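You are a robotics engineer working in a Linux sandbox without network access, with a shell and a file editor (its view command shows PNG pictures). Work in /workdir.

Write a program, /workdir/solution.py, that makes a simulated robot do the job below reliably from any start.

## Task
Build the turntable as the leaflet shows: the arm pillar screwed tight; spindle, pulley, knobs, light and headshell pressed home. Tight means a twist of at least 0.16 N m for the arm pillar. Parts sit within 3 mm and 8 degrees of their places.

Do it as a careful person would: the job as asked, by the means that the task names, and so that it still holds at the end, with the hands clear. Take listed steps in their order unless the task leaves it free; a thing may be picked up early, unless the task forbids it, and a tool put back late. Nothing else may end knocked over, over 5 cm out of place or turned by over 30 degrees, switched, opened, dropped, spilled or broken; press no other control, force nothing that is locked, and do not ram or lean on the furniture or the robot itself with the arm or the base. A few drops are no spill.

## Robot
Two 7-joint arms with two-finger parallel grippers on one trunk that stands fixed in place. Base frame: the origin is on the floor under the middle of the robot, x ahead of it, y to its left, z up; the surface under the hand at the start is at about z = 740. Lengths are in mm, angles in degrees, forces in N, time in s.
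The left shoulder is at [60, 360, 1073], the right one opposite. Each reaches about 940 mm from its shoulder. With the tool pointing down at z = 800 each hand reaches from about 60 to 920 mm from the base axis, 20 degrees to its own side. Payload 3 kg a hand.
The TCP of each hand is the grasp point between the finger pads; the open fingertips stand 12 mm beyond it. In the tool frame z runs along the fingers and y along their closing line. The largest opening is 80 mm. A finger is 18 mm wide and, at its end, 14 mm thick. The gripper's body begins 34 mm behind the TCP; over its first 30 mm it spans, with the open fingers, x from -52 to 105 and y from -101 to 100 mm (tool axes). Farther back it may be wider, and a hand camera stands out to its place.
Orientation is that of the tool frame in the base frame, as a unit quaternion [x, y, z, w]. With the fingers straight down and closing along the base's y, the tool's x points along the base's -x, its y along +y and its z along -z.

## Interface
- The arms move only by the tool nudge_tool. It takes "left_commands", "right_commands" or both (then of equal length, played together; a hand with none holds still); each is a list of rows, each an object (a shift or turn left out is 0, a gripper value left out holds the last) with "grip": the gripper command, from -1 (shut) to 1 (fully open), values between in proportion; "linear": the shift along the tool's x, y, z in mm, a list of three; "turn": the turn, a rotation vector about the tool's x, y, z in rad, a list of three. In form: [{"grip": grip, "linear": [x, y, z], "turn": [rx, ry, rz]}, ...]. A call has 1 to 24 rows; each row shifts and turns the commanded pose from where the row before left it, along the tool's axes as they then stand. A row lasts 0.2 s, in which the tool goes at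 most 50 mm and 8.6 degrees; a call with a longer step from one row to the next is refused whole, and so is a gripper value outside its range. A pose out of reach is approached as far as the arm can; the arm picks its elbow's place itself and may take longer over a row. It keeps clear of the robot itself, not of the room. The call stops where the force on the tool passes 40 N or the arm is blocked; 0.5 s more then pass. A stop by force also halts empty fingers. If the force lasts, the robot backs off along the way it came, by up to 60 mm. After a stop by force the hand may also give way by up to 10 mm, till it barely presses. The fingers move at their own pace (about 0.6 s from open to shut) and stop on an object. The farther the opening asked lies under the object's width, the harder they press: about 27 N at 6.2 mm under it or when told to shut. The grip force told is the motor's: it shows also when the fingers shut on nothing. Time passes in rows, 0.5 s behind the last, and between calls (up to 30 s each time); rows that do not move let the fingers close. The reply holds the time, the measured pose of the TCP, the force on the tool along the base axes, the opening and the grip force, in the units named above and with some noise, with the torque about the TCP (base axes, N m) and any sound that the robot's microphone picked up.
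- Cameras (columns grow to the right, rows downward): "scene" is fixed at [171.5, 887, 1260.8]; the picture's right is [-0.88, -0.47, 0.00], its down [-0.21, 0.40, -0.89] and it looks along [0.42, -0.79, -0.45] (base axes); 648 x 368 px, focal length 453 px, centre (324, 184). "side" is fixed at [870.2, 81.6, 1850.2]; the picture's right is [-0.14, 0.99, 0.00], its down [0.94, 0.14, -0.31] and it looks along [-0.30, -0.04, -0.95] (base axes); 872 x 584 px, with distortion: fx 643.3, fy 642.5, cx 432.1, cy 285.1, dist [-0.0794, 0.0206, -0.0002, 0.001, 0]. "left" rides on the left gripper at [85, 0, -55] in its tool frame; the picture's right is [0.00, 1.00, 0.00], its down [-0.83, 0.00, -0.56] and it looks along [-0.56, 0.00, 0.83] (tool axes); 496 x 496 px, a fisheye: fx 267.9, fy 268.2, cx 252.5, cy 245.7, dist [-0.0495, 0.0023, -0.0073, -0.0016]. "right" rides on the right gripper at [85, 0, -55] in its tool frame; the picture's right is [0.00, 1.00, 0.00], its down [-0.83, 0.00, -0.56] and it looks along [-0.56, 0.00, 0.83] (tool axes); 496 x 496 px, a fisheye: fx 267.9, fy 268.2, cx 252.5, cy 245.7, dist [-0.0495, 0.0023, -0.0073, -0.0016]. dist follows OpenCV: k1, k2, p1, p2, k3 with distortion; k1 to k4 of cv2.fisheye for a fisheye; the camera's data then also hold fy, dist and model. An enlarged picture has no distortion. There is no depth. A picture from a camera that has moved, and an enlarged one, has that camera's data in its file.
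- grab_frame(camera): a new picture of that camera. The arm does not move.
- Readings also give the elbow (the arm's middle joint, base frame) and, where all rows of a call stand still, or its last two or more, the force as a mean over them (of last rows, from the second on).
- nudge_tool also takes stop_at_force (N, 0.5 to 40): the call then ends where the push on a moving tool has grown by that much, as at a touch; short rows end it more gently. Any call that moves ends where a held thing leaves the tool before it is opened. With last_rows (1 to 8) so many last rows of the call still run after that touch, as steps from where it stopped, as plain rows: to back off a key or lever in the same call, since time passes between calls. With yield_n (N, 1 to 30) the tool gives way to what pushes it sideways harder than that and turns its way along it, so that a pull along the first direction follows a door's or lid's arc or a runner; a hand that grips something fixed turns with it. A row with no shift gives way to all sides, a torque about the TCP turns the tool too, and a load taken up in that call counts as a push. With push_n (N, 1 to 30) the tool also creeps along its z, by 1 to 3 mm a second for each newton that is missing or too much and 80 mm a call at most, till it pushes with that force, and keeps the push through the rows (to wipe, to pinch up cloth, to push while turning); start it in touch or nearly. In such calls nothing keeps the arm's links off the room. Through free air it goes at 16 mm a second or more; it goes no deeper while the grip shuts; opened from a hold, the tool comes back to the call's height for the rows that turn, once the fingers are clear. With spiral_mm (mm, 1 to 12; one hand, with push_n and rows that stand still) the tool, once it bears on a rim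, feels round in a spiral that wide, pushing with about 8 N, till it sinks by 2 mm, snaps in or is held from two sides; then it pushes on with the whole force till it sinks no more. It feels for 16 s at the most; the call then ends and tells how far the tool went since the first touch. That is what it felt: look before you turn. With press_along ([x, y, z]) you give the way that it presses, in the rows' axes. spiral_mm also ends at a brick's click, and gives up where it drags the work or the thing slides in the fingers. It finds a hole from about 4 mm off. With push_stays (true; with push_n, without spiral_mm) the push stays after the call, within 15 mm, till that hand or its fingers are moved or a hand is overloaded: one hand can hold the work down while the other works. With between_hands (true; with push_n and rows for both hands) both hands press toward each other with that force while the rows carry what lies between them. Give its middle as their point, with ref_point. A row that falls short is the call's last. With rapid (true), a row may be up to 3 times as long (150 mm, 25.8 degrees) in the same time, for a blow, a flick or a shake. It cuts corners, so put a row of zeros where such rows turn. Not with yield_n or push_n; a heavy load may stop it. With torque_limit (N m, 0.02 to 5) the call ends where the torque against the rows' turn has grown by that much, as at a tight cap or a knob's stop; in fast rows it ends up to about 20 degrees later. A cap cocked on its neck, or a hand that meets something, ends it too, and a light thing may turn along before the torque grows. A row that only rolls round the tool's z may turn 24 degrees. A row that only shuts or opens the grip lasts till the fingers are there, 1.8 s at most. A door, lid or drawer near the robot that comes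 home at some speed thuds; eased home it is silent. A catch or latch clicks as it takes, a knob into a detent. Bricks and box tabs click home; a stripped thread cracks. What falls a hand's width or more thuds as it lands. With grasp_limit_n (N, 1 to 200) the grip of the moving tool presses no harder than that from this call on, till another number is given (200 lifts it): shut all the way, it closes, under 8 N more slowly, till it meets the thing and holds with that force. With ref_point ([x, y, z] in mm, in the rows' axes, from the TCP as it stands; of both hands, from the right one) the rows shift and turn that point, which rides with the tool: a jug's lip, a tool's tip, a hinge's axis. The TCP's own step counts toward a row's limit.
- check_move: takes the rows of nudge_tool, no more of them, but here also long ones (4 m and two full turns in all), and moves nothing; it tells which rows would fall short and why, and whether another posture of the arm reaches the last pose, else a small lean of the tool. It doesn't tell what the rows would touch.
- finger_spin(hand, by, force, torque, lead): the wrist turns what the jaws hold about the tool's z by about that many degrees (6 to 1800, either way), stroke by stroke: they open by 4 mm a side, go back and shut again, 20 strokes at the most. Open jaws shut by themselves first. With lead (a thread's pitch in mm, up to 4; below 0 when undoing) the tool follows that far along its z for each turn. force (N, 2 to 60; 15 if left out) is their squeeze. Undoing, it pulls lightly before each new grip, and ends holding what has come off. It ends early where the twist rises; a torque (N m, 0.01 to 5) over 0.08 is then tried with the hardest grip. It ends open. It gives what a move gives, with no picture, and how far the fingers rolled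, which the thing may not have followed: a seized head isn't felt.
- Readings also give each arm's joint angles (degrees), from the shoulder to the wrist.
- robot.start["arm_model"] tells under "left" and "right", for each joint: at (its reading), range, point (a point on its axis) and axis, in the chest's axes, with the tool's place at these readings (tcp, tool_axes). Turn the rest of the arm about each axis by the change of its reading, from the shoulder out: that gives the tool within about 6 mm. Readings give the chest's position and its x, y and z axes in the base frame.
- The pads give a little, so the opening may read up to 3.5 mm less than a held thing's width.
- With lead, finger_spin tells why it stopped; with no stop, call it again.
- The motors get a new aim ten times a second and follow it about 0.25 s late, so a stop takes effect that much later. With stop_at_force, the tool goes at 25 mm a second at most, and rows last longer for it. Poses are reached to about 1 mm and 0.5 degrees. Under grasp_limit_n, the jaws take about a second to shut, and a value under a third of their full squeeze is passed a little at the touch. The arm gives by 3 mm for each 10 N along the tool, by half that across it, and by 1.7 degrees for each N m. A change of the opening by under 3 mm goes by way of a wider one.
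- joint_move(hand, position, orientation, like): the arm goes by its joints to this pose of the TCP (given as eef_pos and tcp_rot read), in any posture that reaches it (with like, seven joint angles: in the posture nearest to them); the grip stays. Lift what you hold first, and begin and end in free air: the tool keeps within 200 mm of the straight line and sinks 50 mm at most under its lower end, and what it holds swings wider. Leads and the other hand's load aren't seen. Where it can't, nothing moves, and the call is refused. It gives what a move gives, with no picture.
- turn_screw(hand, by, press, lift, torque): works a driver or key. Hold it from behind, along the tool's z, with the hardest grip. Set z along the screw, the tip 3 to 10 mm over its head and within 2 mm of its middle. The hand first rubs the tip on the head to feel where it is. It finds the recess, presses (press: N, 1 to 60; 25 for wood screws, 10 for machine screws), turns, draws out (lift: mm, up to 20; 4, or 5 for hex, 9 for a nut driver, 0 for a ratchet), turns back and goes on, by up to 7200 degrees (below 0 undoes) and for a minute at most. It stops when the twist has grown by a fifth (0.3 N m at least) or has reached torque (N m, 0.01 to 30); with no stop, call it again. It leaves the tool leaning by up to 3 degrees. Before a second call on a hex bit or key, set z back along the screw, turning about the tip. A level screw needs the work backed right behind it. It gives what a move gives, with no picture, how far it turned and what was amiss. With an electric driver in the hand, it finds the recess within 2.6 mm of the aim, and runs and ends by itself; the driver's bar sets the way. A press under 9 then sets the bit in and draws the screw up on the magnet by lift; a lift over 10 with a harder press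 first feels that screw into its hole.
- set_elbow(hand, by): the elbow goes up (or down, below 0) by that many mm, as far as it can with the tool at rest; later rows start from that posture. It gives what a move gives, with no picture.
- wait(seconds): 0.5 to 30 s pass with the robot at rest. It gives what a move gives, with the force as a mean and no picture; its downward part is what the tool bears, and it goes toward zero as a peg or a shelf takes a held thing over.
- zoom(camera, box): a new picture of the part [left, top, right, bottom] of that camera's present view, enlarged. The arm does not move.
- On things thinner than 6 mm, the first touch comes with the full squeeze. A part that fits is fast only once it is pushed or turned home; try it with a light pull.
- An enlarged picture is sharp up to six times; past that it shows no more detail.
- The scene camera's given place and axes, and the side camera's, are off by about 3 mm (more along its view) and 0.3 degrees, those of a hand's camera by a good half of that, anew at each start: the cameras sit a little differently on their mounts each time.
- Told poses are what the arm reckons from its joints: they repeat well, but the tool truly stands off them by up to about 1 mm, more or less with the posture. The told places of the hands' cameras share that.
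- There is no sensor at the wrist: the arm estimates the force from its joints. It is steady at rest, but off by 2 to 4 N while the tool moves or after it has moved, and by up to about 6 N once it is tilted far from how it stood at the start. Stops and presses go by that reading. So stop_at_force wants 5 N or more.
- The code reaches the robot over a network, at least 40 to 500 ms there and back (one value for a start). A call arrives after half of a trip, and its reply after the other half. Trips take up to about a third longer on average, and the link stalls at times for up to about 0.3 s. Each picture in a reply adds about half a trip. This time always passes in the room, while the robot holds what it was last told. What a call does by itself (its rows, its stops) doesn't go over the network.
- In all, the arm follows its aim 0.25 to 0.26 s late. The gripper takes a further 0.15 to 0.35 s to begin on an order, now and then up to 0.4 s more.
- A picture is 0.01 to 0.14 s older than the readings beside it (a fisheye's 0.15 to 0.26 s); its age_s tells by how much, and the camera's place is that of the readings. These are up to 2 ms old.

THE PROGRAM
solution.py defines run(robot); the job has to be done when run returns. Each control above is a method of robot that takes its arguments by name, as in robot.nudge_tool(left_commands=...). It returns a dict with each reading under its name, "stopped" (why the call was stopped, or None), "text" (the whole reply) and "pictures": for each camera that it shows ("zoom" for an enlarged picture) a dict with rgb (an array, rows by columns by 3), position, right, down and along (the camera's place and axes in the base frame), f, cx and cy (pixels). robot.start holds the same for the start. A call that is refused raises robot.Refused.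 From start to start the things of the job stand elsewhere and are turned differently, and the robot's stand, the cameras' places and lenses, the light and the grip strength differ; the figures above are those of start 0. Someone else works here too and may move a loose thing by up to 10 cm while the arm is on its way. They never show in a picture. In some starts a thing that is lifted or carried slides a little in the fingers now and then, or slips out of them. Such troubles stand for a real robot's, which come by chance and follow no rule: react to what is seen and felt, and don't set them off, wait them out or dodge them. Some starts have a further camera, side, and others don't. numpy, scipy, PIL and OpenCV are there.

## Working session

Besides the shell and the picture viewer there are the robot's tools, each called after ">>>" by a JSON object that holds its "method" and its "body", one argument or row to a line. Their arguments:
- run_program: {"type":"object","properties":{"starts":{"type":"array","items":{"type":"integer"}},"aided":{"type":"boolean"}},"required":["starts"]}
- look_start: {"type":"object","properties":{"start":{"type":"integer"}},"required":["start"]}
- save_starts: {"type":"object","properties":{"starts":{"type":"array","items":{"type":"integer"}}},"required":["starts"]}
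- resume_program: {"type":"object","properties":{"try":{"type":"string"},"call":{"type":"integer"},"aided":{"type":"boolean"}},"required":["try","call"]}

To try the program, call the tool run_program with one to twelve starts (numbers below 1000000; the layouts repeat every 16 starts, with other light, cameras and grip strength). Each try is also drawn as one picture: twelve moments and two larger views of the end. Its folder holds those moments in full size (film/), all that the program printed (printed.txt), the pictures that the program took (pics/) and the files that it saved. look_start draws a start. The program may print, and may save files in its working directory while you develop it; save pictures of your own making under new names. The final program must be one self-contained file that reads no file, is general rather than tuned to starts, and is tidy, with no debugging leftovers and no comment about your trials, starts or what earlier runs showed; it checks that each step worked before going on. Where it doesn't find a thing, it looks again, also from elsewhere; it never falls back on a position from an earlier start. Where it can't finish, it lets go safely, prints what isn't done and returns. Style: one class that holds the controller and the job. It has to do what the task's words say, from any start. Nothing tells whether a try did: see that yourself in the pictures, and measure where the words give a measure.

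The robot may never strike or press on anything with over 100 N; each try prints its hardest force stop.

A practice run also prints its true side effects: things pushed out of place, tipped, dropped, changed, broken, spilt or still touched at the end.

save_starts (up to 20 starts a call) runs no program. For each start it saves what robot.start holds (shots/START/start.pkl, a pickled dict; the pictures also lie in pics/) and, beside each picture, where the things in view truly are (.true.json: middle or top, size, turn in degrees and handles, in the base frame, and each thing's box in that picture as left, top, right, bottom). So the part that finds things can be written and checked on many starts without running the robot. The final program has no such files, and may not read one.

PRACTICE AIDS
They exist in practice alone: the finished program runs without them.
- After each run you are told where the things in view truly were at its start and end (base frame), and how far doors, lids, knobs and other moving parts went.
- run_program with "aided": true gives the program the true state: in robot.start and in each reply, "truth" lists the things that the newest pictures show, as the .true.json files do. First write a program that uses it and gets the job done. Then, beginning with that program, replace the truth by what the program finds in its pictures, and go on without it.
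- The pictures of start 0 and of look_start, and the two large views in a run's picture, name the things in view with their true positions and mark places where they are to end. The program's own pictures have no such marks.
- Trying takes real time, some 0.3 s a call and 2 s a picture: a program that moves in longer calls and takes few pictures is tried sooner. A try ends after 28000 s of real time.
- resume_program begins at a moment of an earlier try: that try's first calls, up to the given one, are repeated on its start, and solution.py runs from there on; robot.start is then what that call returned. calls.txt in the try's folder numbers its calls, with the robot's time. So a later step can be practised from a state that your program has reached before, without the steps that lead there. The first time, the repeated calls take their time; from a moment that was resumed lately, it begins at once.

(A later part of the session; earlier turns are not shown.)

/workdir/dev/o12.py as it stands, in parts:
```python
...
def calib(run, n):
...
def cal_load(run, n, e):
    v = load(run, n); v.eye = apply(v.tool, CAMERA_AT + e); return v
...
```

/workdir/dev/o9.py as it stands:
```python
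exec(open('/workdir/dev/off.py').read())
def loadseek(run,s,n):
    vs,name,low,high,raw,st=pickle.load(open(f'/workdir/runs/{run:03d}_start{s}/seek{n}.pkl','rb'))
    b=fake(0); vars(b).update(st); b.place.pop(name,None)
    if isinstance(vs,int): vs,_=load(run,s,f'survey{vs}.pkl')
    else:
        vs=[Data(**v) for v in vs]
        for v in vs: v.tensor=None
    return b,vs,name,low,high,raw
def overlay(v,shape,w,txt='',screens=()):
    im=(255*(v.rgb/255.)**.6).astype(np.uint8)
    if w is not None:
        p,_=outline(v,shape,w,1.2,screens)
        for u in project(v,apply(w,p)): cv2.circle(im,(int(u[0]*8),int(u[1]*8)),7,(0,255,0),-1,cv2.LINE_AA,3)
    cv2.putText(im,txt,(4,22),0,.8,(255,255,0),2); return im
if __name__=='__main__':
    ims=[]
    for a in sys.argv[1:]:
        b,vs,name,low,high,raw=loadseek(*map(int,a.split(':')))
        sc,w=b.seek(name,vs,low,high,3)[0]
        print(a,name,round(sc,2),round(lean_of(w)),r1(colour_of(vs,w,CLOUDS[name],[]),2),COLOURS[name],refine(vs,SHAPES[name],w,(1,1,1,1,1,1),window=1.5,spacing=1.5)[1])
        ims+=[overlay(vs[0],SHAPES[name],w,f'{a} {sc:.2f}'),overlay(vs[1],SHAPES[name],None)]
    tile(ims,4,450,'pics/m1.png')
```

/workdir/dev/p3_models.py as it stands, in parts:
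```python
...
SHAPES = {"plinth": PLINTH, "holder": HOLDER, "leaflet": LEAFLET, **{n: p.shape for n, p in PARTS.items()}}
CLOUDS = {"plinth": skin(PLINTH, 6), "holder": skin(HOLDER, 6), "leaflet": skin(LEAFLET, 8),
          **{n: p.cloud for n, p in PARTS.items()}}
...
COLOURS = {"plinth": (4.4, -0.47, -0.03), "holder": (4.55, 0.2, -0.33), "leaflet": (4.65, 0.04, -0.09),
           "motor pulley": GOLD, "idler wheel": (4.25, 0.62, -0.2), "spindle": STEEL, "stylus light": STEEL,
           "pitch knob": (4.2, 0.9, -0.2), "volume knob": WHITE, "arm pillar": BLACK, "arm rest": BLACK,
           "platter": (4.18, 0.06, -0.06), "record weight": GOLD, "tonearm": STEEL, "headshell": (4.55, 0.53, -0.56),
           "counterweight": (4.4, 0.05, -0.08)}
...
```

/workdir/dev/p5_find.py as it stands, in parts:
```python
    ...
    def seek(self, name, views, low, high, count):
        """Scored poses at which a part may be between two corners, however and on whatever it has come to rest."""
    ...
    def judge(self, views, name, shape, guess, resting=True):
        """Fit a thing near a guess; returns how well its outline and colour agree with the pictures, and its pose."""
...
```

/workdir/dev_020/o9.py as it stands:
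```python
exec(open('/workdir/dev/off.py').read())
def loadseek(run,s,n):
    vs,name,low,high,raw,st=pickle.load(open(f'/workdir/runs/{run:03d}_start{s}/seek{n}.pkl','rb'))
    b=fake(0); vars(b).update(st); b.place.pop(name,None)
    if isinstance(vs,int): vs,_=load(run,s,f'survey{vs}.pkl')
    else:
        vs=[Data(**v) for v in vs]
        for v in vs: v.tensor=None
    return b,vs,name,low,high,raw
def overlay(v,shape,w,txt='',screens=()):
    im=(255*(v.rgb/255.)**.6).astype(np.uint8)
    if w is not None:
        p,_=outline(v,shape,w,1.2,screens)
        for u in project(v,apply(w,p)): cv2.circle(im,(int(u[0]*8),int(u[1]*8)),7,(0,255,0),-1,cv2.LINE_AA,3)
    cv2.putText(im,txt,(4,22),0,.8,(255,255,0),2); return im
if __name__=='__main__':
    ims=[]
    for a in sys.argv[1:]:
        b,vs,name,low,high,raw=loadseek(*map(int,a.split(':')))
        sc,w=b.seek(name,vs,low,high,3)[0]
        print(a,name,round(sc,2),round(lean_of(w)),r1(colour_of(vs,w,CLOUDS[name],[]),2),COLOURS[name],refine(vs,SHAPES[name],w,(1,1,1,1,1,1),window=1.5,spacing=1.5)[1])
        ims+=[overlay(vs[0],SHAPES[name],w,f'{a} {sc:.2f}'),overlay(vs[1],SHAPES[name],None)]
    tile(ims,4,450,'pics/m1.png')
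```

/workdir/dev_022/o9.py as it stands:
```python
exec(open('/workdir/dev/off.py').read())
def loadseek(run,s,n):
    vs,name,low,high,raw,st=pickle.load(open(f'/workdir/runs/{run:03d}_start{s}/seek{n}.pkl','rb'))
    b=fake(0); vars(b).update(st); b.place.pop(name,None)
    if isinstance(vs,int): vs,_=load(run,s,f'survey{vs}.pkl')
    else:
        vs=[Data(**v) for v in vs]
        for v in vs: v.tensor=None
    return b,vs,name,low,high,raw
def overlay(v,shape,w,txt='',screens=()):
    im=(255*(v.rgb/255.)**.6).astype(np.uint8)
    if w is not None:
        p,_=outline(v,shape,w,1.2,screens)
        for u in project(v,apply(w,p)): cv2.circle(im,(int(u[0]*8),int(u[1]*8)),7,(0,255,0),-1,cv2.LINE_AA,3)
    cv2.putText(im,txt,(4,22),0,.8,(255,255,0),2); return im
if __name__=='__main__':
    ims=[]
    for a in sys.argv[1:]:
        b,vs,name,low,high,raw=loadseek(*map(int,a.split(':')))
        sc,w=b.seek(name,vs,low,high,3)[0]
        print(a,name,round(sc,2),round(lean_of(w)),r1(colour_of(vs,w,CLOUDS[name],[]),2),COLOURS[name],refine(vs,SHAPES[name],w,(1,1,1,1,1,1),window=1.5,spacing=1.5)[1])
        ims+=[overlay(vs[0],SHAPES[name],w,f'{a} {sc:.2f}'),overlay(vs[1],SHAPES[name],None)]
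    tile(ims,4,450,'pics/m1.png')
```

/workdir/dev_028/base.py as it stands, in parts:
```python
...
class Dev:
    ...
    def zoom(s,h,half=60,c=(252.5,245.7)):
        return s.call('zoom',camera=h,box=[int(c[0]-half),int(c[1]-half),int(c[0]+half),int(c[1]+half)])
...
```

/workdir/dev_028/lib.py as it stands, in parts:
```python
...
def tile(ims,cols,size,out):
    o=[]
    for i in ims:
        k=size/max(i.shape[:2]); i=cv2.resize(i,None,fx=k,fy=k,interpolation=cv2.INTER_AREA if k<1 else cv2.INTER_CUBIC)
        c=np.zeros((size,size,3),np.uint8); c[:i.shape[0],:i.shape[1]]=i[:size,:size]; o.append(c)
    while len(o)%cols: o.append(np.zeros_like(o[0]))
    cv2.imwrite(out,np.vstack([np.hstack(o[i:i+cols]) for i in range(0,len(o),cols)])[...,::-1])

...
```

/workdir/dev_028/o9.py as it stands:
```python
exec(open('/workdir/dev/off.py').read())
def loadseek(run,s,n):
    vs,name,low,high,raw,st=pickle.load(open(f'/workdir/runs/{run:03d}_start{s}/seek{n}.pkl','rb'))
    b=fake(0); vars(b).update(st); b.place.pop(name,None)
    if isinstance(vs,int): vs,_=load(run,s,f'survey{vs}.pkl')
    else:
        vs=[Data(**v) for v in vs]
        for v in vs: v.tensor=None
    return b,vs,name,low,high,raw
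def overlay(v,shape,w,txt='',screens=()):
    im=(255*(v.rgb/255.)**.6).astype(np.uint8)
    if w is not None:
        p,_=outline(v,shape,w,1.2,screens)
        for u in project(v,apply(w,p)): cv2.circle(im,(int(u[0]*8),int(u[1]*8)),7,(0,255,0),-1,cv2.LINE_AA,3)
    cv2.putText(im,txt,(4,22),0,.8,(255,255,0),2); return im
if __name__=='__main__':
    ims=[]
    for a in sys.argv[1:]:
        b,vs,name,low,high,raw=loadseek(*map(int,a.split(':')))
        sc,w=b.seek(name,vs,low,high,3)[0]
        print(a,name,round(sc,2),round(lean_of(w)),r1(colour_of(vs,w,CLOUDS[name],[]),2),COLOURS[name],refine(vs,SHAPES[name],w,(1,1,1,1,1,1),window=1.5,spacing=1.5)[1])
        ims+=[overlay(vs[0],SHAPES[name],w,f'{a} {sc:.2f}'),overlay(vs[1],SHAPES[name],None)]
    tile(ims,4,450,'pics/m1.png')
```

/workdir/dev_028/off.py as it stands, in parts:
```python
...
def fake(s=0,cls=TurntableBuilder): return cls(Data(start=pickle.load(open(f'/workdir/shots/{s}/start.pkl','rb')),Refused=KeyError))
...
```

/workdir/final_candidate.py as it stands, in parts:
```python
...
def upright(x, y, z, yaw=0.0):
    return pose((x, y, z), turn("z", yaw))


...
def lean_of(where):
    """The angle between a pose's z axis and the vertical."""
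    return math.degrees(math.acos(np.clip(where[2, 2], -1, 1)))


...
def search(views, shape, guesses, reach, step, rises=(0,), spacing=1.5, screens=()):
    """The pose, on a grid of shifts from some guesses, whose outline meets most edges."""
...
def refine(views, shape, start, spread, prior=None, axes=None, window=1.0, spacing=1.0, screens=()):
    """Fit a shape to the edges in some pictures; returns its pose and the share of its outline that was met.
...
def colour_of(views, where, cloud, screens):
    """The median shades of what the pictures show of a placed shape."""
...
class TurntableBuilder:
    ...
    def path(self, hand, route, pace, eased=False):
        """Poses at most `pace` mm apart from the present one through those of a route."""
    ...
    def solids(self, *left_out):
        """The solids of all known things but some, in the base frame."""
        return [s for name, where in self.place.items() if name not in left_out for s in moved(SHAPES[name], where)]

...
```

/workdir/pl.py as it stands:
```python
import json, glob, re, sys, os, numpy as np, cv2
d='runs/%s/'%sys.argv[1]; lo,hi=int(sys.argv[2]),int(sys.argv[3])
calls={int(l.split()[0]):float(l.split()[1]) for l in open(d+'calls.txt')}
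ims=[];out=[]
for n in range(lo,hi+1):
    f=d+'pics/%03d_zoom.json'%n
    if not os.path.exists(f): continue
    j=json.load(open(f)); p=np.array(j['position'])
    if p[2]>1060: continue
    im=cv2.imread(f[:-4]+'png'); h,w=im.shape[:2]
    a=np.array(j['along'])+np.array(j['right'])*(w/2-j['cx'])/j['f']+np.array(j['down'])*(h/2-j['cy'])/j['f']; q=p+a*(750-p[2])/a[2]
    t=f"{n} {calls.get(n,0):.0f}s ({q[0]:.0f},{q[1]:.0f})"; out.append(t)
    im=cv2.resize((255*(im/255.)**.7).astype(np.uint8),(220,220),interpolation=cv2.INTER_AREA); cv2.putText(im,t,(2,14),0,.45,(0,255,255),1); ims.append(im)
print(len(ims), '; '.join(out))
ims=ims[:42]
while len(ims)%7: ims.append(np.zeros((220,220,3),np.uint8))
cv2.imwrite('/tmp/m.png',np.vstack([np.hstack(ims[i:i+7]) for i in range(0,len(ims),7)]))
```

>>> {"method": "run_program", "body": {
  "starts": [208,210,212,213,220],
  "aided": false
}}

```text
start 208: the program ran to its end; ended at 1003 s after 647 calls; force stops 0; side effects: none; picture: runs/030_start208/film.png
truly, at the start (base frame, mm): turntable plinth middle [535.0, 93.0, 769.0], turned -46.0 degrees; idler wheel middle [664.0, 411.0, 747.0], turned 103.0 degrees; platter middle [484.0, 367.0, 760.0], turned 1.0 degrees; record weight middle [902.0, -217.0, 751.0], turned -22.0 degrees; arm rest middle [636.0, -158.0, 781.0], turned -88.0 degrees; tonearm middle [648.0, -218.0, 773.0], turned -88.0 degrees; counterweight middle [653.0, -279.0, 751.0], turned -81.0 degrees; spindle middle [753.0, 46.0, 776.0], turned -27.0 degrees; motor pulley middle [821.0, 356.0, 748.0], turned 66.0 degrees; arm pillar middle [822.0, -265.0, 766.0], turned -86.0 degrees; headshell middle [468.0, -278.0, 750.0], turned -92.0 degrees; stylus light middle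 [377.0, -266.0, 765.0], turned 149.0 degrees; volume knob middle [535.0, 486.0, 749.0], turned 21.0 degrees; pitch knob middle [739.0, 141.0, 749.0], turned -165.0 degrees; turntable parts holder middle [638.0, -188.0, 757.0], turned -88.0 degrees; yellow filter middle [535.0, 555.0, 748.0], turned -90.0 degrees
truly, at the end (base frame, mm): turntable plinth middle [535.0, 93.0, 769.0], turned -46.0 degrees; idler wheel middle [530.0, 183.0, 792.0], turned 104.0 degrees; platter middle [513.0, 127.0, 807.0], turned -20.0 degrees; record weight middle [513.0, 126.0, 838.0], turned -20.0 degrees; arm rest middle [592.0, 9.0, 805.0], turned -47.0 degrees; tonearm middle [624.0, 39.0, 831.0], turned -46.0 degrees; counterweight middle [666.0, 80.0, 832.0], turned -45.0 degrees; spindle middle [513.0, 127.0, 804.0], turned -50.0 degrees; motor pulley middle [501.0, 176.0, 792.0], turned 75.0 degrees; arm pillar middle [646.0, 60.0, 810.0], turned -51.0 degrees; headshell middle [560.0, -24.0, 827.0], turned -46.0 degrees; stylus light middle [485.0, 17.0, 799.0], turned 177.0 degrees; volume knob middle [395.0, 125.0, 793.0], turned -66.0 degrees; pitch knob middle [519.0, -8.0, 793.0], turned 141.0 degrees; yellow filter middle [535.0, 555.0, 748.0], turned -90.0 degrees; red filter middle [565.0, 620.0, 748.0], turned -90.0 degrees
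The turntable is built.

start 210: the program ran to its end; ended at 1804 s after 857 calls; force stops 0; side effects: none; picture: runs/030_start210/film.png
truly, at the start (base frame, mm): turntable plinth middle [552.0, 80.0, 769.0], turned 174.0 degrees; idler wheel middle [750.0, 322.0, 747.0], turned -86.0 degrees; platter middle [624.0, 304.0, 760.0], turned 175.0 degrees; record weight middle [849.0, -265.0, 751.0], turned -128.0 degrees; arm rest middle [677.0, -145.0, 781.0], turned -101.0 degrees; tonearm middle [674.0, -206.0, 773.0], turned -101.0 degrees; counterweight middle [602.0, -280.0, 751.0], turned -94.0 degrees; spindle middle [748.0, -127.0, 780.0], turned 179.0 degrees; motor pulley middle [807.0, 355.0, 748.0], turned 46.0 degrees; arm pillar middle [430.0, -319.0, 766.0], turned 38.0 degrees; headshell middle [636.0, -332.0, 750.0], turned -88.0 degrees; stylus light middle [431.0, -219.0, 765.0], turned 65.0 degrees; volume knob middle [612.0, 462.0, 749.0], turned 26.0 degrees; pitch knob middle [672.0, 478.0, 749.0], turned 82.0 degrees; turntable parts holder middle [671.0, -175.0, 757.0], turned -101.0 degrees; leaflet middle [903.0, 80.0, 873.0], turned -93.0 degrees
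truly, at the end (base frame, mm): turntable plinth middle [551.0, 80.0, 769.0], turned 174.0 degrees; idler wheel middle [614.0, 15.0, 792.0], turned -174.0 degrees; platter middle [589.0, 67.0, 807.0], turned 163.0 degrees; record weight middle [589.0, 67.0, 838.0], turned -115.0 degrees; arm rest middle [453.0, 106.0, 805.0], turned -6.0 degrees; tonearm middle [448.0, 62.0, 831.0], turned 175.0 degrees; counterweight middle [443.0, 5.0, 832.0], turned -6.0 degrees; spindle middle [590.0, 67.0, 804.0], turned -153.0 degrees; motor pulley middle [630.0, 39.0, 792.0], turned -20.0 degrees; arm pillar middle [446.0, 32.0, 810.0], turned 80.0 degrees; headshell middle [456.0, 151.0, 827.0], turned 175.0 degrees; stylus light middle [540.0, 170.0, 799.0], turned 104.0 degrees; volume knob middle [678.0, 147.0, 793.0], turned 24.0 degrees; pitch knob middle [497.0, 166.0, 793.0], turned 80.0 degrees; yellow filter middle [535.0, 555.0, 748.0], turned -90.0 degrees; red filter middle [565.0, 620.0, 748.0], turned -90.0 degrees
Setback: the spindle is not to be seen.
Setback: the spindle is not to be seen.
The turntable is built.

start 212: the program ran to its end; ended at 1145 s after 653 calls; force stops 0; side effects: none; picture: runs/030_start212/film.png
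truly, at the start (base frame, mm): turntable plinth middle [580.0, 200.0, 769.0], turned 156.0 degrees; idler wheel middle [811.0, 311.0, 747.0], turned -5.0 degrees; platter middle [606.0, 481.0, 760.0], turned -96.0 degrees; record weight middle [680.0, -265.0, 751.0], turned 58.0 degrees; arm rest middle [743.0, -29.0, 781.0], turned -102.0 degrees; tonearm middle [740.0, -89.0, 773.0], turned -102.0 degrees; counterweight middle [592.0, -127.0, 751.0], turned -83.0 degrees; spindle middle [921.0, -85.0, 776.0], turned -146.0 degrees; motor pulley middle [780.0, 78.0, 748.0], turned -19.0 degrees; arm pillar middle [517.0, -69.0, 766.0], turned -25.0 degrees; headshell middle [599.0, -214.0, 750.0], turned -106.0 degrees; stylus light middle [585.0, -262.0, 765.0], turned 65.0 degrees; volume knob middle [845.0, 218.0, 749.0], turned -75.0 degrees; pitch knob middle [814.0, 487.0, 749.0], turned 108.0 degrees
truly, at the end (base frame, mm): turntable plinth middle [579.0, 200.0, 769.0], turned 156.0 degrees; idler wheel middle [619.0, 119.0, 792.0], turned -121.0 degrees; platter middle [612.0, 177.0, 807.0], turned -132.0 degrees; record weight middle [612.0, 176.0, 838.0], turned 94.0 degrees; arm rest middle [495.0, 256.0, 805.0], turned -24.0 degrees; tonearm middle [477.0, 216.0, 831.0], turned 156.0 degrees; counterweight middle [453.0, 163.0, 832.0], turned -24.0 degrees; spindle middle [612.0, 176.0, 804.0], turned 178.0 degrees; motor pulley middle [641.0, 136.0, 792.0], turned 26.0 degrees; arm pillar middle [464.0, 188.0, 810.0], turned 146.0 degrees; headshell middle [513.0, 297.0, 827.0], turned 156.0 degrees; stylus light middle [597.0, 289.0, 799.0], turned 98.0 degrees; volume knob middle [721.0, 223.0, 793.0], turned -71.0 degrees; pitch knob middle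 [555.0, 299.0, 793.0], turned 106.0 degrees; yellow filter middle [635.0, 655.0, 748.0], turned -90.0 degrees; red filter middle [665.0, 720.0, 748.0], turned -90.0 degrees
The turntable is built.

start 213: the program ran to its end; ended at 1400 s after 802 calls; force stops 0; side effects: none; picture: runs/030_start213/film.png
truly, at the start (base frame, mm): turntable plinth middle [624.0, 92.0, 769.0], turned 16.0 degrees; idler wheel middle [904.0, 460.0, 747.0], turned 38.0 degrees; platter middle [602.0, 433.0, 760.0], turned -116.0 degrees; record weight middle [325.0, -90.0, 751.0], turned -121.0 degrees; arm rest middle [620.0, -90.0, 781.0], turned -90.0 degrees; tonearm middle [630.0, -150.0, 773.0], turned -90.0 degrees; counterweight middle [617.0, -216.0, 751.0], turned -115.0 degrees; spindle middle [346.0, -222.0, 776.0], turned 94.0 degrees; motor pulley middle [679.0, 260.0, 748.0], turned 50.0 degrees; arm pillar middle [805.0, -261.0, 766.0], turned 107.0 degrees; headshell middle [466.0, -151.0, 750.0], turned -108.0 degrees; stylus light middle [797.0, -188.0, 765.0], turned 31.0 degrees; volume knob middle [831.0, 377.0, 749.0], turned -35.0 degrees; pitch knob middle [771.0, 453.0, 749.0], turned -42.0 degrees; turntable parts holder middle [620.0, -120.0, 757.0], turned -90.0 degrees; leaflet middle [916.0, 128.0, 873.0], turned -90.0 degrees
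truly, at the end (base frame, mm): turntable plinth middle [623.0, 92.0, 769.0], turned 16.0 degrees; idler wheel middle [541.0, 130.0, 792.0], turned -27.0 degrees; platter middle [583.0, 89.0, 807.0], turned -148.0 degrees; record weight middle [582.0, 89.0, 838.0], turned -89.0 degrees; arm rest middle [724.0, 103.0, 805.0], turned -165.0 degrees; tonearm middle [712.0, 145.0, 831.0], turned 15.0 degrees; counterweight middle [697.0, 200.0, 832.0], turned -165.0 degrees; spindle middle [583.0, 89.0, 804.0], turned 134.0 degrees; motor pulley middle [534.0, 102.0, 792.0], turned 59.0 degrees; arm pillar middle [704.0, 175.0, 810.0], turned 174.0 degrees; headshell middle [736.0, 59.0, 827.0], turned 16.0 degrees; stylus light middle [666.0, 12.0, 799.0], turned 54.0 degrees; volume knob middle [529.0, -16.0, 793.0], turned -19.0 degrees; pitch knob middle [705.0, 31.0, 793.0], turned -174.0 degrees; yellow filter middle [535.0, 605.0, 748.0], turned -90.0 degrees; red filter middle [565.0, 670.0, 748.0], turned -90.0 degrees
Setback: the arm pillar is not where it was.
Setback: the record weight is not to be seen.
The turntable is built.

start 220: the program ran to its end; ended at 1187 s after 772 calls; force stops 0; side effects: none; picture: runs/030_start220/film.png
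truly, at the start (base frame, mm): turntable plinth middle [615.0, 73.0, 769.0], turned -7.0 degrees; idler wheel middle [816.0, 377.0, 747.0], turned 94.0 degrees; platter middle [520.0, 350.0, 760.0], turned -121.0 degrees; record weight middle [911.0, -315.0, 751.0], turned 108.0 degrees; arm rest middle [594.0, -130.0, 781.0], turned -109.0 degrees; tonearm middle [583.0, -190.0, 773.0], turned -109.0 degrees; counterweight middle [674.0, -317.0, 751.0], turned -91.0 degrees; spindle middle [896.0, -252.0, 776.0], turned -46.0 degrees; motor pulley middle [660.0, 267.0, 748.0], turned -83.0 degrees; arm pillar middle [560.0, -368.0, 766.0], turned -78.0 degrees; headshell middle [459.0, -276.0, 750.0], turned -78.0 degrees; stylus light middle [810.0, -334.0, 765.0], turned -80.0 degrees; volume knob middle [710.0, 345.0, 749.0], turned 89.0 degrees; pitch knob middle [669.0, 319.0, 749.0], turned 30.0 degrees; leaflet middle [888.0, 41.0, 873.0], turned -88.0 degrees; turntable parts holder middle [584.0, -159.0, 757.0], turned -109.0 degrees
truly, at the end (base frame, mm): turntable plinth middle [615.0, 73.0, 769.0], turned -7.0 degrees; idler wheel middle [554.0, 139.0, 792.0], turned 23.0 degrees; platter middle [577.0, 86.0, 807.0], turned -144.0 degrees; record weight middle [576.0, 86.0, 838.0], turned 166.0 degrees; arm rest middle [712.0, 43.0, 805.0], turned -8.0 degrees; tonearm middle [718.0, 87.0, 831.0], turned -7.0 degrees; counterweight middle [725.0, 145.0, 832.0], turned -6.0 degrees; spindle middle [576.0, 86.0, 804.0], turned -39.0 degrees; motor pulley middle [537.0, 116.0, 792.0], turned -105.0 degrees; arm pillar middle [721.0, 118.0, 810.0], turned -5.0 degrees; headshell middle [707.0, -1.0, 828.0], turned -7.0 degrees; stylus light middle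 [623.0, -18.0, 799.0], turned -46.0 degrees; volume knob middle [486.0, 10.0, 793.0], turned 26.0 degrees; pitch knob middle [666.0, -15.0, 793.0], turned -113.0 degrees; yellow filter middle [535.0, 555.0, 748.0], turned -90.0 degrees; red filter middle [565.0, 620.0, 748.0], turned -90.0 degrees
The turntable is built.
```

```bash
cd /workdir; cat > ends.txt <<'E'
208: turntable plinth middle [535.0, 93.0, 769.0], turned -46.0 degrees; idler wheel middle [530.0, 183.0, 792.0], turned 104.0 degrees; platter middle [513.0, 127.0, 807.0], turned -20.0 degrees; record weight middle [513.0, 126.0, 838.0], turned -20.0 degrees; arm rest middle [592.0, 9.0, 805.0], turned -47.0 degrees; tonearm middle [624.0, 39.0, 831.0], turned -46.0 degrees; counterweight middle [666.0, 80.0, 832.0], turned -45.0 degrees; spindle middle [513.0, 127.0, 804.0], turned -50.0 degrees; motor pulley middle [501.0, 176.0, 792.0], turned 75.0 degrees; arm pillar middle [646.0, 60.0, 810.0], turned -51.0 degrees; headshell middle [560.0, -24.0, 827.0], turned -46.0 degrees; stylus light middle [485.0, 17.0, 799.0], turned 177.0 degrees; volume knob middle [395.0, 125.0, 793.0], turned -66.0 degrees; pitch knob middle [519.0, -8.0, 793.0], turned 141.0 degrees
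210: turntable plinth middle [551.0, 80.0, 769.0], turned 174.0 degrees; idler wheel middle [614.0, 15.0, 792.0], turned -174.0 degrees; platter middle [589.0, 67.0, 807.0], turned 163.0 degrees; record weight middle [589.0, 67.0, 838.0], turned -115.0 degrees; arm rest middle [453.0, 106.0, 805.0], turned -6.0 degrees; tonearm middle [448.0, 62.0, 831.0], turned 175.0 degrees; counterweight middle [443.0, 5.0, 832.0], turned -6.0 degrees; spindle middle [590.0, 67.0, 804.0], turned -153.0 degrees; motor pulley middle [630.0, 39.0, 792.0], turned -20.0 degrees; arm pillar middle [446.0, 32.0, 810.0], turned 80.0 degrees; headshell middle [456.0, 151.0, 827.0], turned 175.0 degrees; stylus light middle [540.0, 170.0, 799.0], turned 104.0 degrees; volume knob middle [678.0, 147.0, 793.0], turned 24.0 degrees; pitch knob middle [497.0, 166.0, 793.0], turned 80.0 degrees
212: turntable plinth middle [579.0, 200.0, 769.0], turned 156.0 degrees; idler wheel middle [619.0, 119.0, 792.0], turned -121.0 degrees; platter middle [612.0, 177.0, 807.0], turned -132.0 degrees; record weight middle [612.0, 176.0, 838.0], turned 94.0 degrees; arm rest middle [495.0, 256.0, 805.0], turned -24.0 degrees; tonearm middle [477.0, 216.0, 831.0], turned 156.0 degrees; counterweight middle [453.0, 163.0, 832.0], turned -24.0 degrees; spindle middle [612.0, 176.0, 804.0], turned 178.0 degrees; motor pulley middle [641.0, 136.0, 792.0], turned 26.0 degrees; arm pillar middle [464.0, 188.0, 810.0], turned 146.0 degrees; headshell middle [513.0, 297.0, 827.0], turned 156.0 degrees; stylus light middle [597.0, 289.0, 799.0], turned 98.0 degrees; volume knob middle [721.0, 223.0, 793.0], turned -71.0 degrees; pitch knob middle [555.0, 299.0, 793.0], turned 106.0 degrees
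213: turntable plinth middle [623.0, 92.0, 769.0], turned 16.0 degrees; idler wheel middle [541.0, 130.0, 792.0], turned -27.0 degrees; platter middle [583.0, 89.0, 807.0], turned -148.0 degrees; record weight middle [582.0, 89.0, 838.0], turned -89.0 degrees; arm rest middle [724.0, 103.0, 805.0], turned -165.0 degrees; tonearm middle [712.0, 145.0, 831.0], turned 15.0 degrees; counterweight middle [697.0, 200.0, 832.0], turned -165.0 degrees; spindle middle [583.0, 89.0, 804.0], turned 134.0 degrees; motor pulley middle [534.0, 102.0, 792.0], turned 59.0 degrees; arm pillar middle [704.0, 175.0, 810.0], turned 174.0 degrees; headshell middle [736.0, 59.0, 827.0], turned 16.0 degrees; stylus light middle [666.0, 12.0, 799.0], turned 54.0 degrees; volume knob middle [529.0, -16.0, 793.0], turned -19.0 degrees; pitch knob middle [705.0, 31.0, 793.0], turned -174.0 degrees
220: turntable plinth middle [615.0, 73.0, 769.0], turned -7.0 degrees; idler wheel middle [554.0, 139.0, 792.0], turned 23.0 degrees; platter middle [577.0, 86.0, 807.0], turned -144.0 degrees; record weight middle [576.0, 86.0, 838.0], turned 166.0 degrees; arm rest middle [712.0, 43.0, 805.0], turned -8.0 degrees; tonearm middle [718.0, 87.0, 831.0], turned -7.0 degrees; counterweight middle [725.0, 145.0, 832.0], turned -6.0 degrees; spindle middle [576.0, 86.0, 804.0], turned -39.0 degrees; motor pulley middle [537.0, 116.0, 792.0], turned -105.0 degrees; arm pillar middle [721.0, 118.0, 810.0], turned -5.0 degrees; headshell middle [707.0, -1.0, 828.0], turned -7.0 degrees; stylus light middle [623.0, -18.0, 799.0], turned -46.0 degrees; volume knob middle [486.0, 10.0, 793.0], turned 26.0 degrees; pitch knob middle [666.0, -15.0, 793.0], turned -113.0 degrees
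E
python3 chk.py ends.txt; python3 pl.py 030_start210 150 420; cp /tmp/m.png /tmp/m1.png; python3 pl.py 030_start213 490 660
```

```text
208 [('headshell', [1.9, -1.3, 0.0]), ('record weight', [0.9, -1.1, 0.0]), ('arm pillar', [0.5, -0.5, 0.0])] yaws [-1, 0, 0, 1]
210 [('platter', [0.9, 1.2, 0.0]), ('record weight', [0.9, 1.2, 0.0]), ('headshell', [1.5, 0.1, 0.0])] yaws [0, 1, 1, 0]
212 [('counterweight', [-0.0, -0.9, 0.0]), ('idler wheel', [-0.5, -0.6, 0.0]), ('platter', [0.5, -0.4, 0.0])] yaws [0, 0, 0, 0]
213 [('counterweight', [0.3, -1.9, 0.0]), ('spindle', [0.7, -0.1, 0.0]), ('platter', [0.7, -0.1, 0.0])] yaws [-1, -1, 0, -1]
220 [('headshell', [0.6, -0.3, 1.0]), ('tonearm', [0.4, -0.6, 0.0]), ('counterweight', [0.0, -0.7, 0.0])] yaws [-1, 0, 0, 1]
38 163 337s (604,-18); 169 353s (762,-118); 171 360s (739,-112); 178 379s (674,232); 180 382s (653,229); 184 386s (710,285); 186 389s (692,275); 190 394s (816,257); 192 398s (815,257); 196 402s (700,258); 198 408s (683,248); 201 412s (715,64); 203 413s (676,57); 253 621s (761,-117); 255 624s (741,-113); 265 637s (651,-125); 267 641s (635,-122); 274 651s (678,-109); 276 651s (657,-108); 283 662s (822,213); 286 666s (823,214); 338 883s (762,-117); 340 884s (740,-113); 349 911s (788,-138); 351 913s (788,-154); 359 927s (809,58); 362 931s (808,58); 369 940s (676,-130); 371 943s (676,-147); 378 953s (819,179); 383 965s (821,181); 389 974s (759,-120); 391 978s (766,-117); 396 990s (810,-89); 398 997s (809,-89); 401 999s (608,91); 402 1000s (602,82); 403 1001s (736,277)
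21 495 889s (754,135); 498 894s (637,-89); 500 895s (647,-89); 508 905s (689,-89); 510 912s (688,-90); 513 916s (731,74); 514 917s (730,82); 515 917s (779,-102); 541 954s (735,57); 544 958s (598,436); 546 961s (590,437); 554 1010s (574,441); 556 1013s (574,441); 561 1022s (710,-49); 562 1029s (569,103); 563 1032s (712,-48); 597 1076s (606,66); 600 1080s (325,-91); 602 1083s (324,-91); 609 1126s (534,606); 611 1130s (534,605)
```

View /tmp/m1.png

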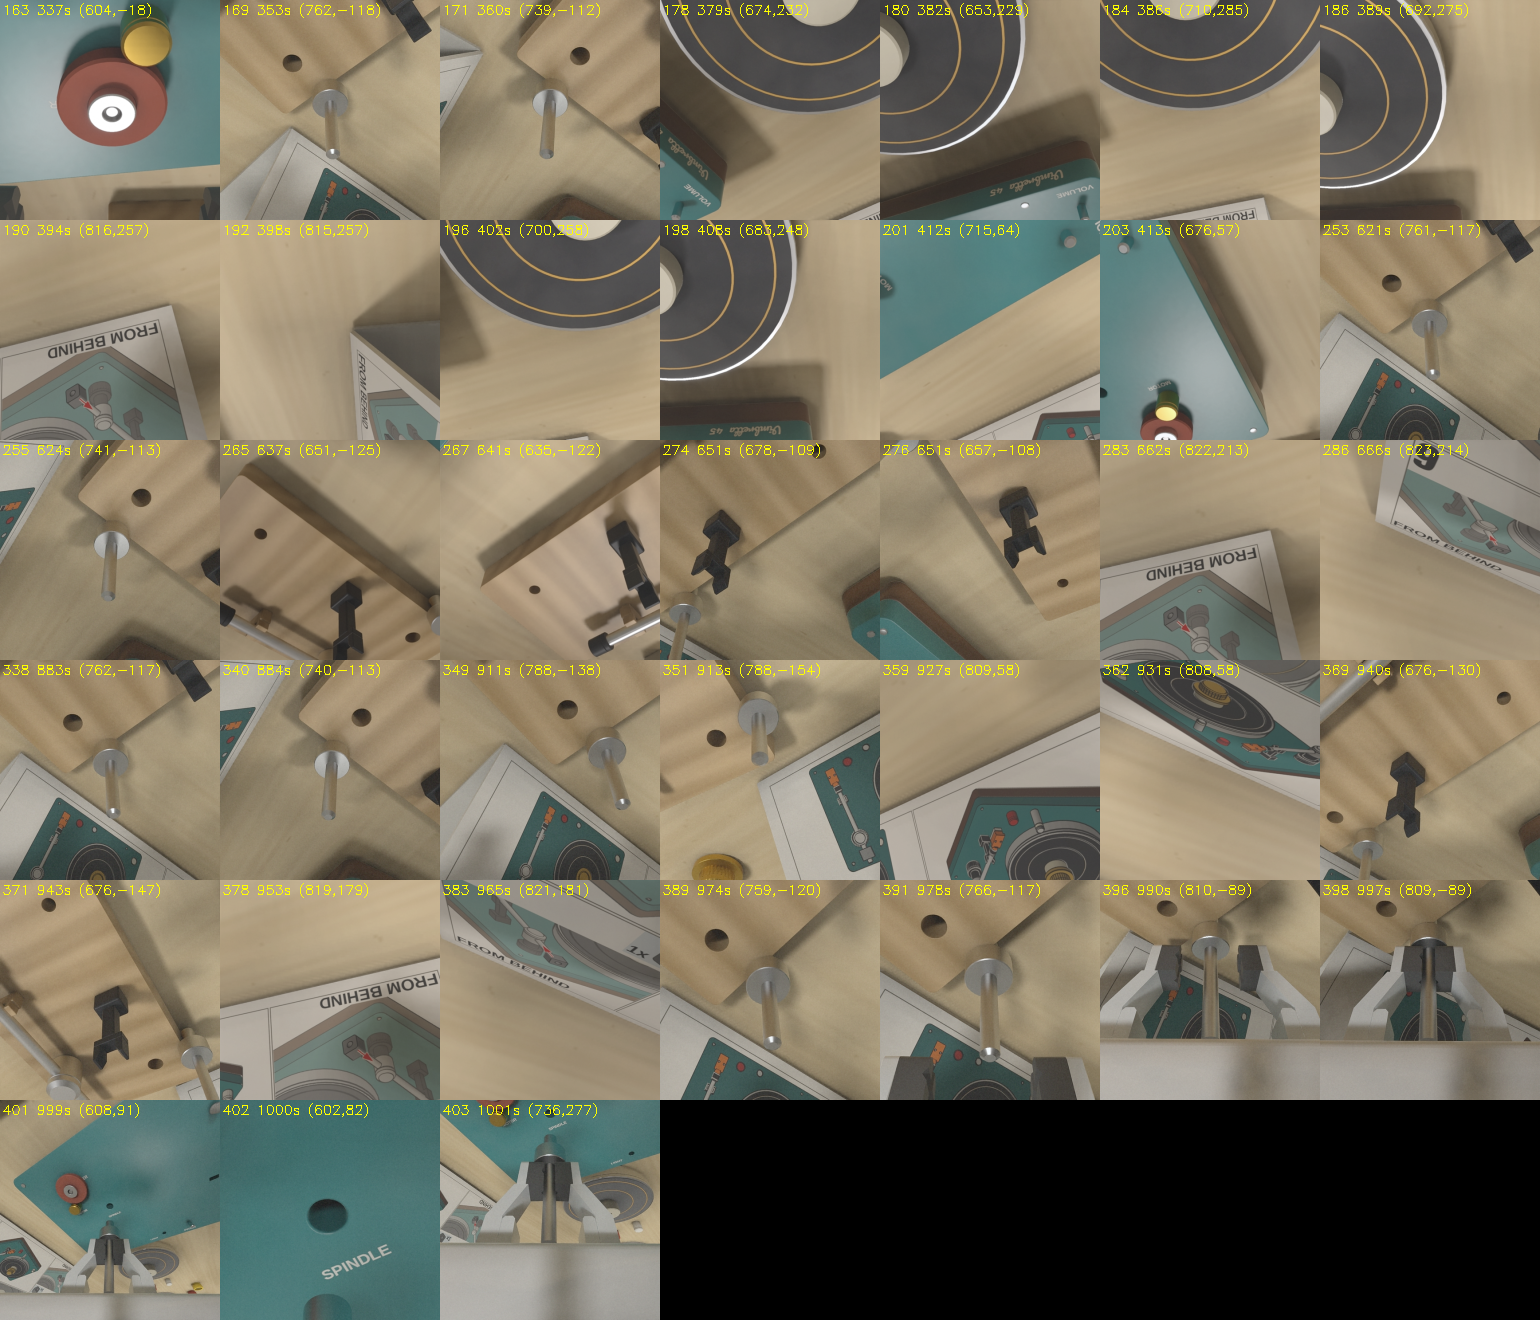

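View /tmp/m.png

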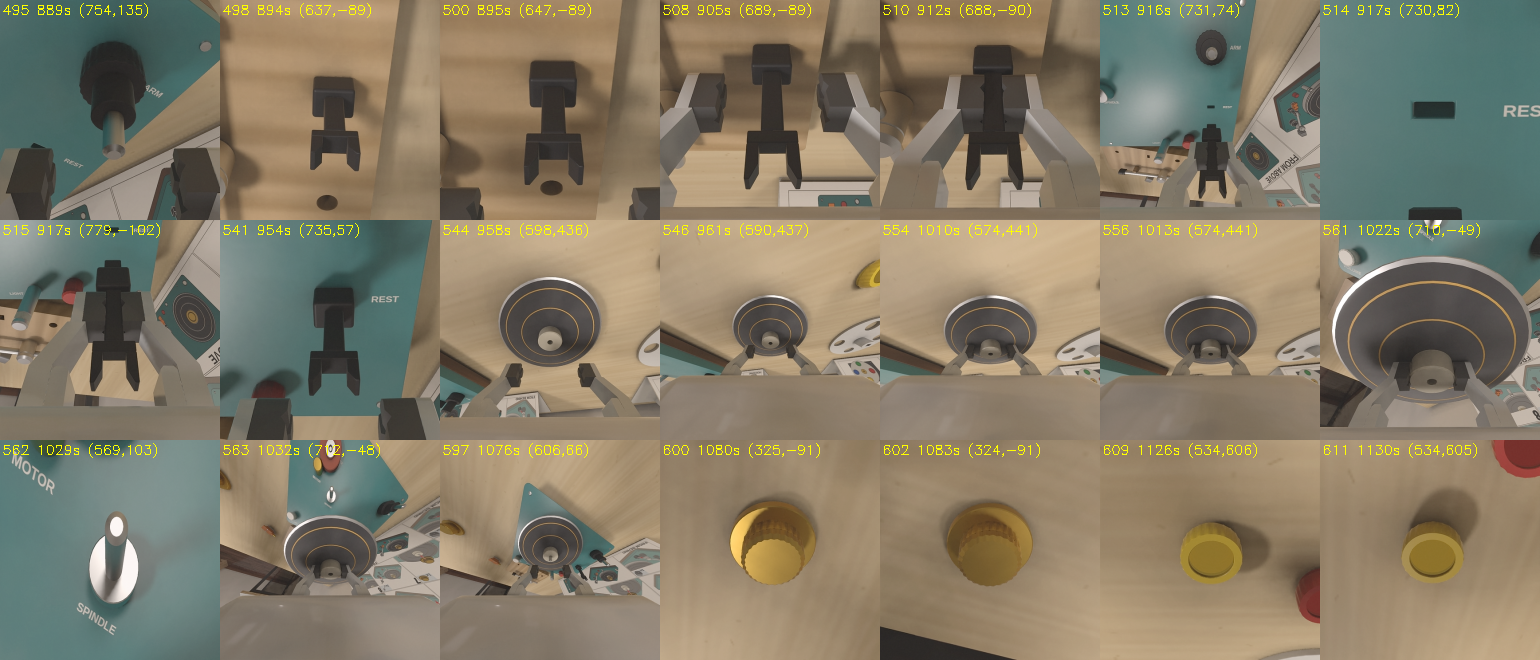

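```bash
cd /workdir && cat > dev/o17.py <<'E'
exec(open('/workdir/dev/o13.py').read().split("\nif __name__=='__main__'")[0])
def extra():
    for run,name,hand,p,place,pairs in (('030_start210','spindle',1,(748,-127.),{'plinth':upright(552,80,784.1,174),'holder':upright(671,-175,760,-101)},((169,171),(253,255),(338,340),(349,351))),
        ('030_start213','record weight',1,(325,-90.),{'plinth':upright(624,92,784.1,16),'holder':upright(620,-120,760,-90)},((600,602),))):
        ns=sorted(int(os.path.basename(f).split('_')[0]) for f in glob.glob(f'/workdir/runs/{run}/pics/*zoom.png'))[:2]
        cal=[o12.calib(run,n) for n in ns]
        for pr in pairs:
            best=None
            b=fake(0); b.place=dict(place); b.table_front=250
            yield f'{run}:{pr[0]}',b,[[o12.cal_load(run,n,c[1]) for n in pr] for c in cal],name,np.array(p)
if __name__=='__main__':
    ims=[]
    for tag,b,both,name,p in extra():
        for h,vs in enumerate(both):
            found=b.seek(name,vs,p-15,p+15,3); sc,w=found[0] if found else (0,None)
            w0=upright(*p,740); s=search(vs,SHAPES[name],[w0],5,1,np.arange(0,9,1.)); sc2,w2=b.judge(vs,name,SHAPES[name],s,resting=False)
            print(tag,h,[(round(float(s),2),r1(x[:3,3]),round(lean_of(x))) for s,x in found[:3]],'| free',round(sc2,2),r1(w2[:3,3]),round(lean_of(w2),1),'share',round(refine(vs,SHAPES[name],w2,(1,1,1,1,1,1),window=1.5,spacing=1.5,screens=b.solids(name))[1],2),r1(colour_of(vs,w2,CLOUDS[name],[]),2),COLOURS[name])
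            if h==1 and tag[-3:] in('169','600'): ims+=[overlay(v,SHAPES[name],w2,f'{sc2:.2f}',b.solids(name)) for v in vs]
    tile(ims,2,600,'/tmp/m.png')
E
time python3 dev/o17.py
```

```text
030_start210:169 0 [(0.17, [664.5, -112.4, 751.0], 90), (0.17, [746.8, -123.9, 740.1], 0), (0.15, [664.2, -114.0, 751.0], 90)] | free 0.44 [747.7, -129.0, 746.0] 2.5 share 0.46 [4.5, 0.12, -0.24] (4.55, 0.11, -0.2)
030_start210:169 1 [(0.26, [767.7, -207.7, 751.0], 90), (0.22, [767.8, -206.9, 751.0], 90), (0.21, [661.2, -116.2, 751.0], 90)] | free 0.62 [746.7, -129.7, 744.3] 3.5 share 0.63 [4.5, 0.12, -0.24] (4.55, 0.11, -0.2)
030_start210:253 0 [(0.17, [746.8, -123.9, 740.1], 0), (0.12, [760.4, -135.1, 771.0], 90), (0.11, [788.6, -107.1, 751.2], 90)] | free 0.44 [747.7, -128.9, 745.9] 2.5 share 0.45 [4.47, 0.12, -0.24] (4.55, 0.11, -0.2)
030_start210:253 1 [(0.27, [783.9, -201.1, 751.0], 90), (0.26, [783.6, -201.2, 751.0], 90), (0.24, [785.7, -201.3, 751.0], 90)] | free 0.62 [747.0, -129.6, 744.2] 3.3 share 0.62 [4.47, 0.11, -0.22] (4.55, 0.11, -0.2)
030_start210:338 0 [(0.25, [784.7, -199.9, 751.0], 90), (0.24, [784.7, -199.9, 751.0], 90), (0.21, [786.9, -200.0, 751.0], 90)] | free 0.43 [747.6, -129.0, 746.0] 2.5 share 0.44 [4.45, 0.12, -0.24] (4.55, 0.11, -0.2)
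030_start210:338 1 [(0.22, [746.8, -125.5, 740.1], 0), (0.14, [756.1, -137.0, 771.0], 90), (0.13, [755.1, -153.2, 750.9], 90)] | free 0.63 [746.7, -129.8, 744.4] 3.5 share 0.63 [4.47, 0.11, -0.22] (4.55, 0.11, -0.2)
030_start210:349 0 [(0.29, [751.1, -125.6, 740.2], 0), (0.17, [791.6, -190.5, 751.1], 90), (0.15, [776.2, -176.9, 770.9], 90)] | free 0.39 [749.5, -130.5, 746.1] 2.8 share 0.42 [4.51, 0.08, -0.15] (4.55, 0.11, -0.2)
030_start210:349 1 [(0.32, [748.9, -125.8, 740.2], 0), (0.18, [800.0, -78.9, 751.0], 90), (0.16, [790.1, -191.6, 751.2], 90)] | free 0.64 [747.8, -129.6, 744.0] 3.4 share 0.69 [4.51, 0.07, -0.13] (4.55, 0.11, -0.2)
030_start213:600 0 [(0.5, [323.7, -90.0, 740.7], 0), (0.24, [325.8, -80.5, 762.1], 180), (0.19, [333.2, -81.2, 763.2], 117)] | free 0.68 [324.6, -89.5, 742.5] 0.3 share 0.69 [4.17, 0.3, -0.79] (4.2, 0.29, -0.79)
030_start213:600 1 [(0.26, [327.0, -90.4, 739.8], 0), (0.18, [338.0, -85.1, 763.2], 117), (0.16, [335.9, -87.5, 762.0], 180)] | free 0.34 [326.7, -88.8, 740.3] 1.1 share 0.36 [4.14, 0.3, -0.79] (4.2, 0.29, -0.79)
real	0m20.905s
user	0m21.865s
sys	0m0.323s
```

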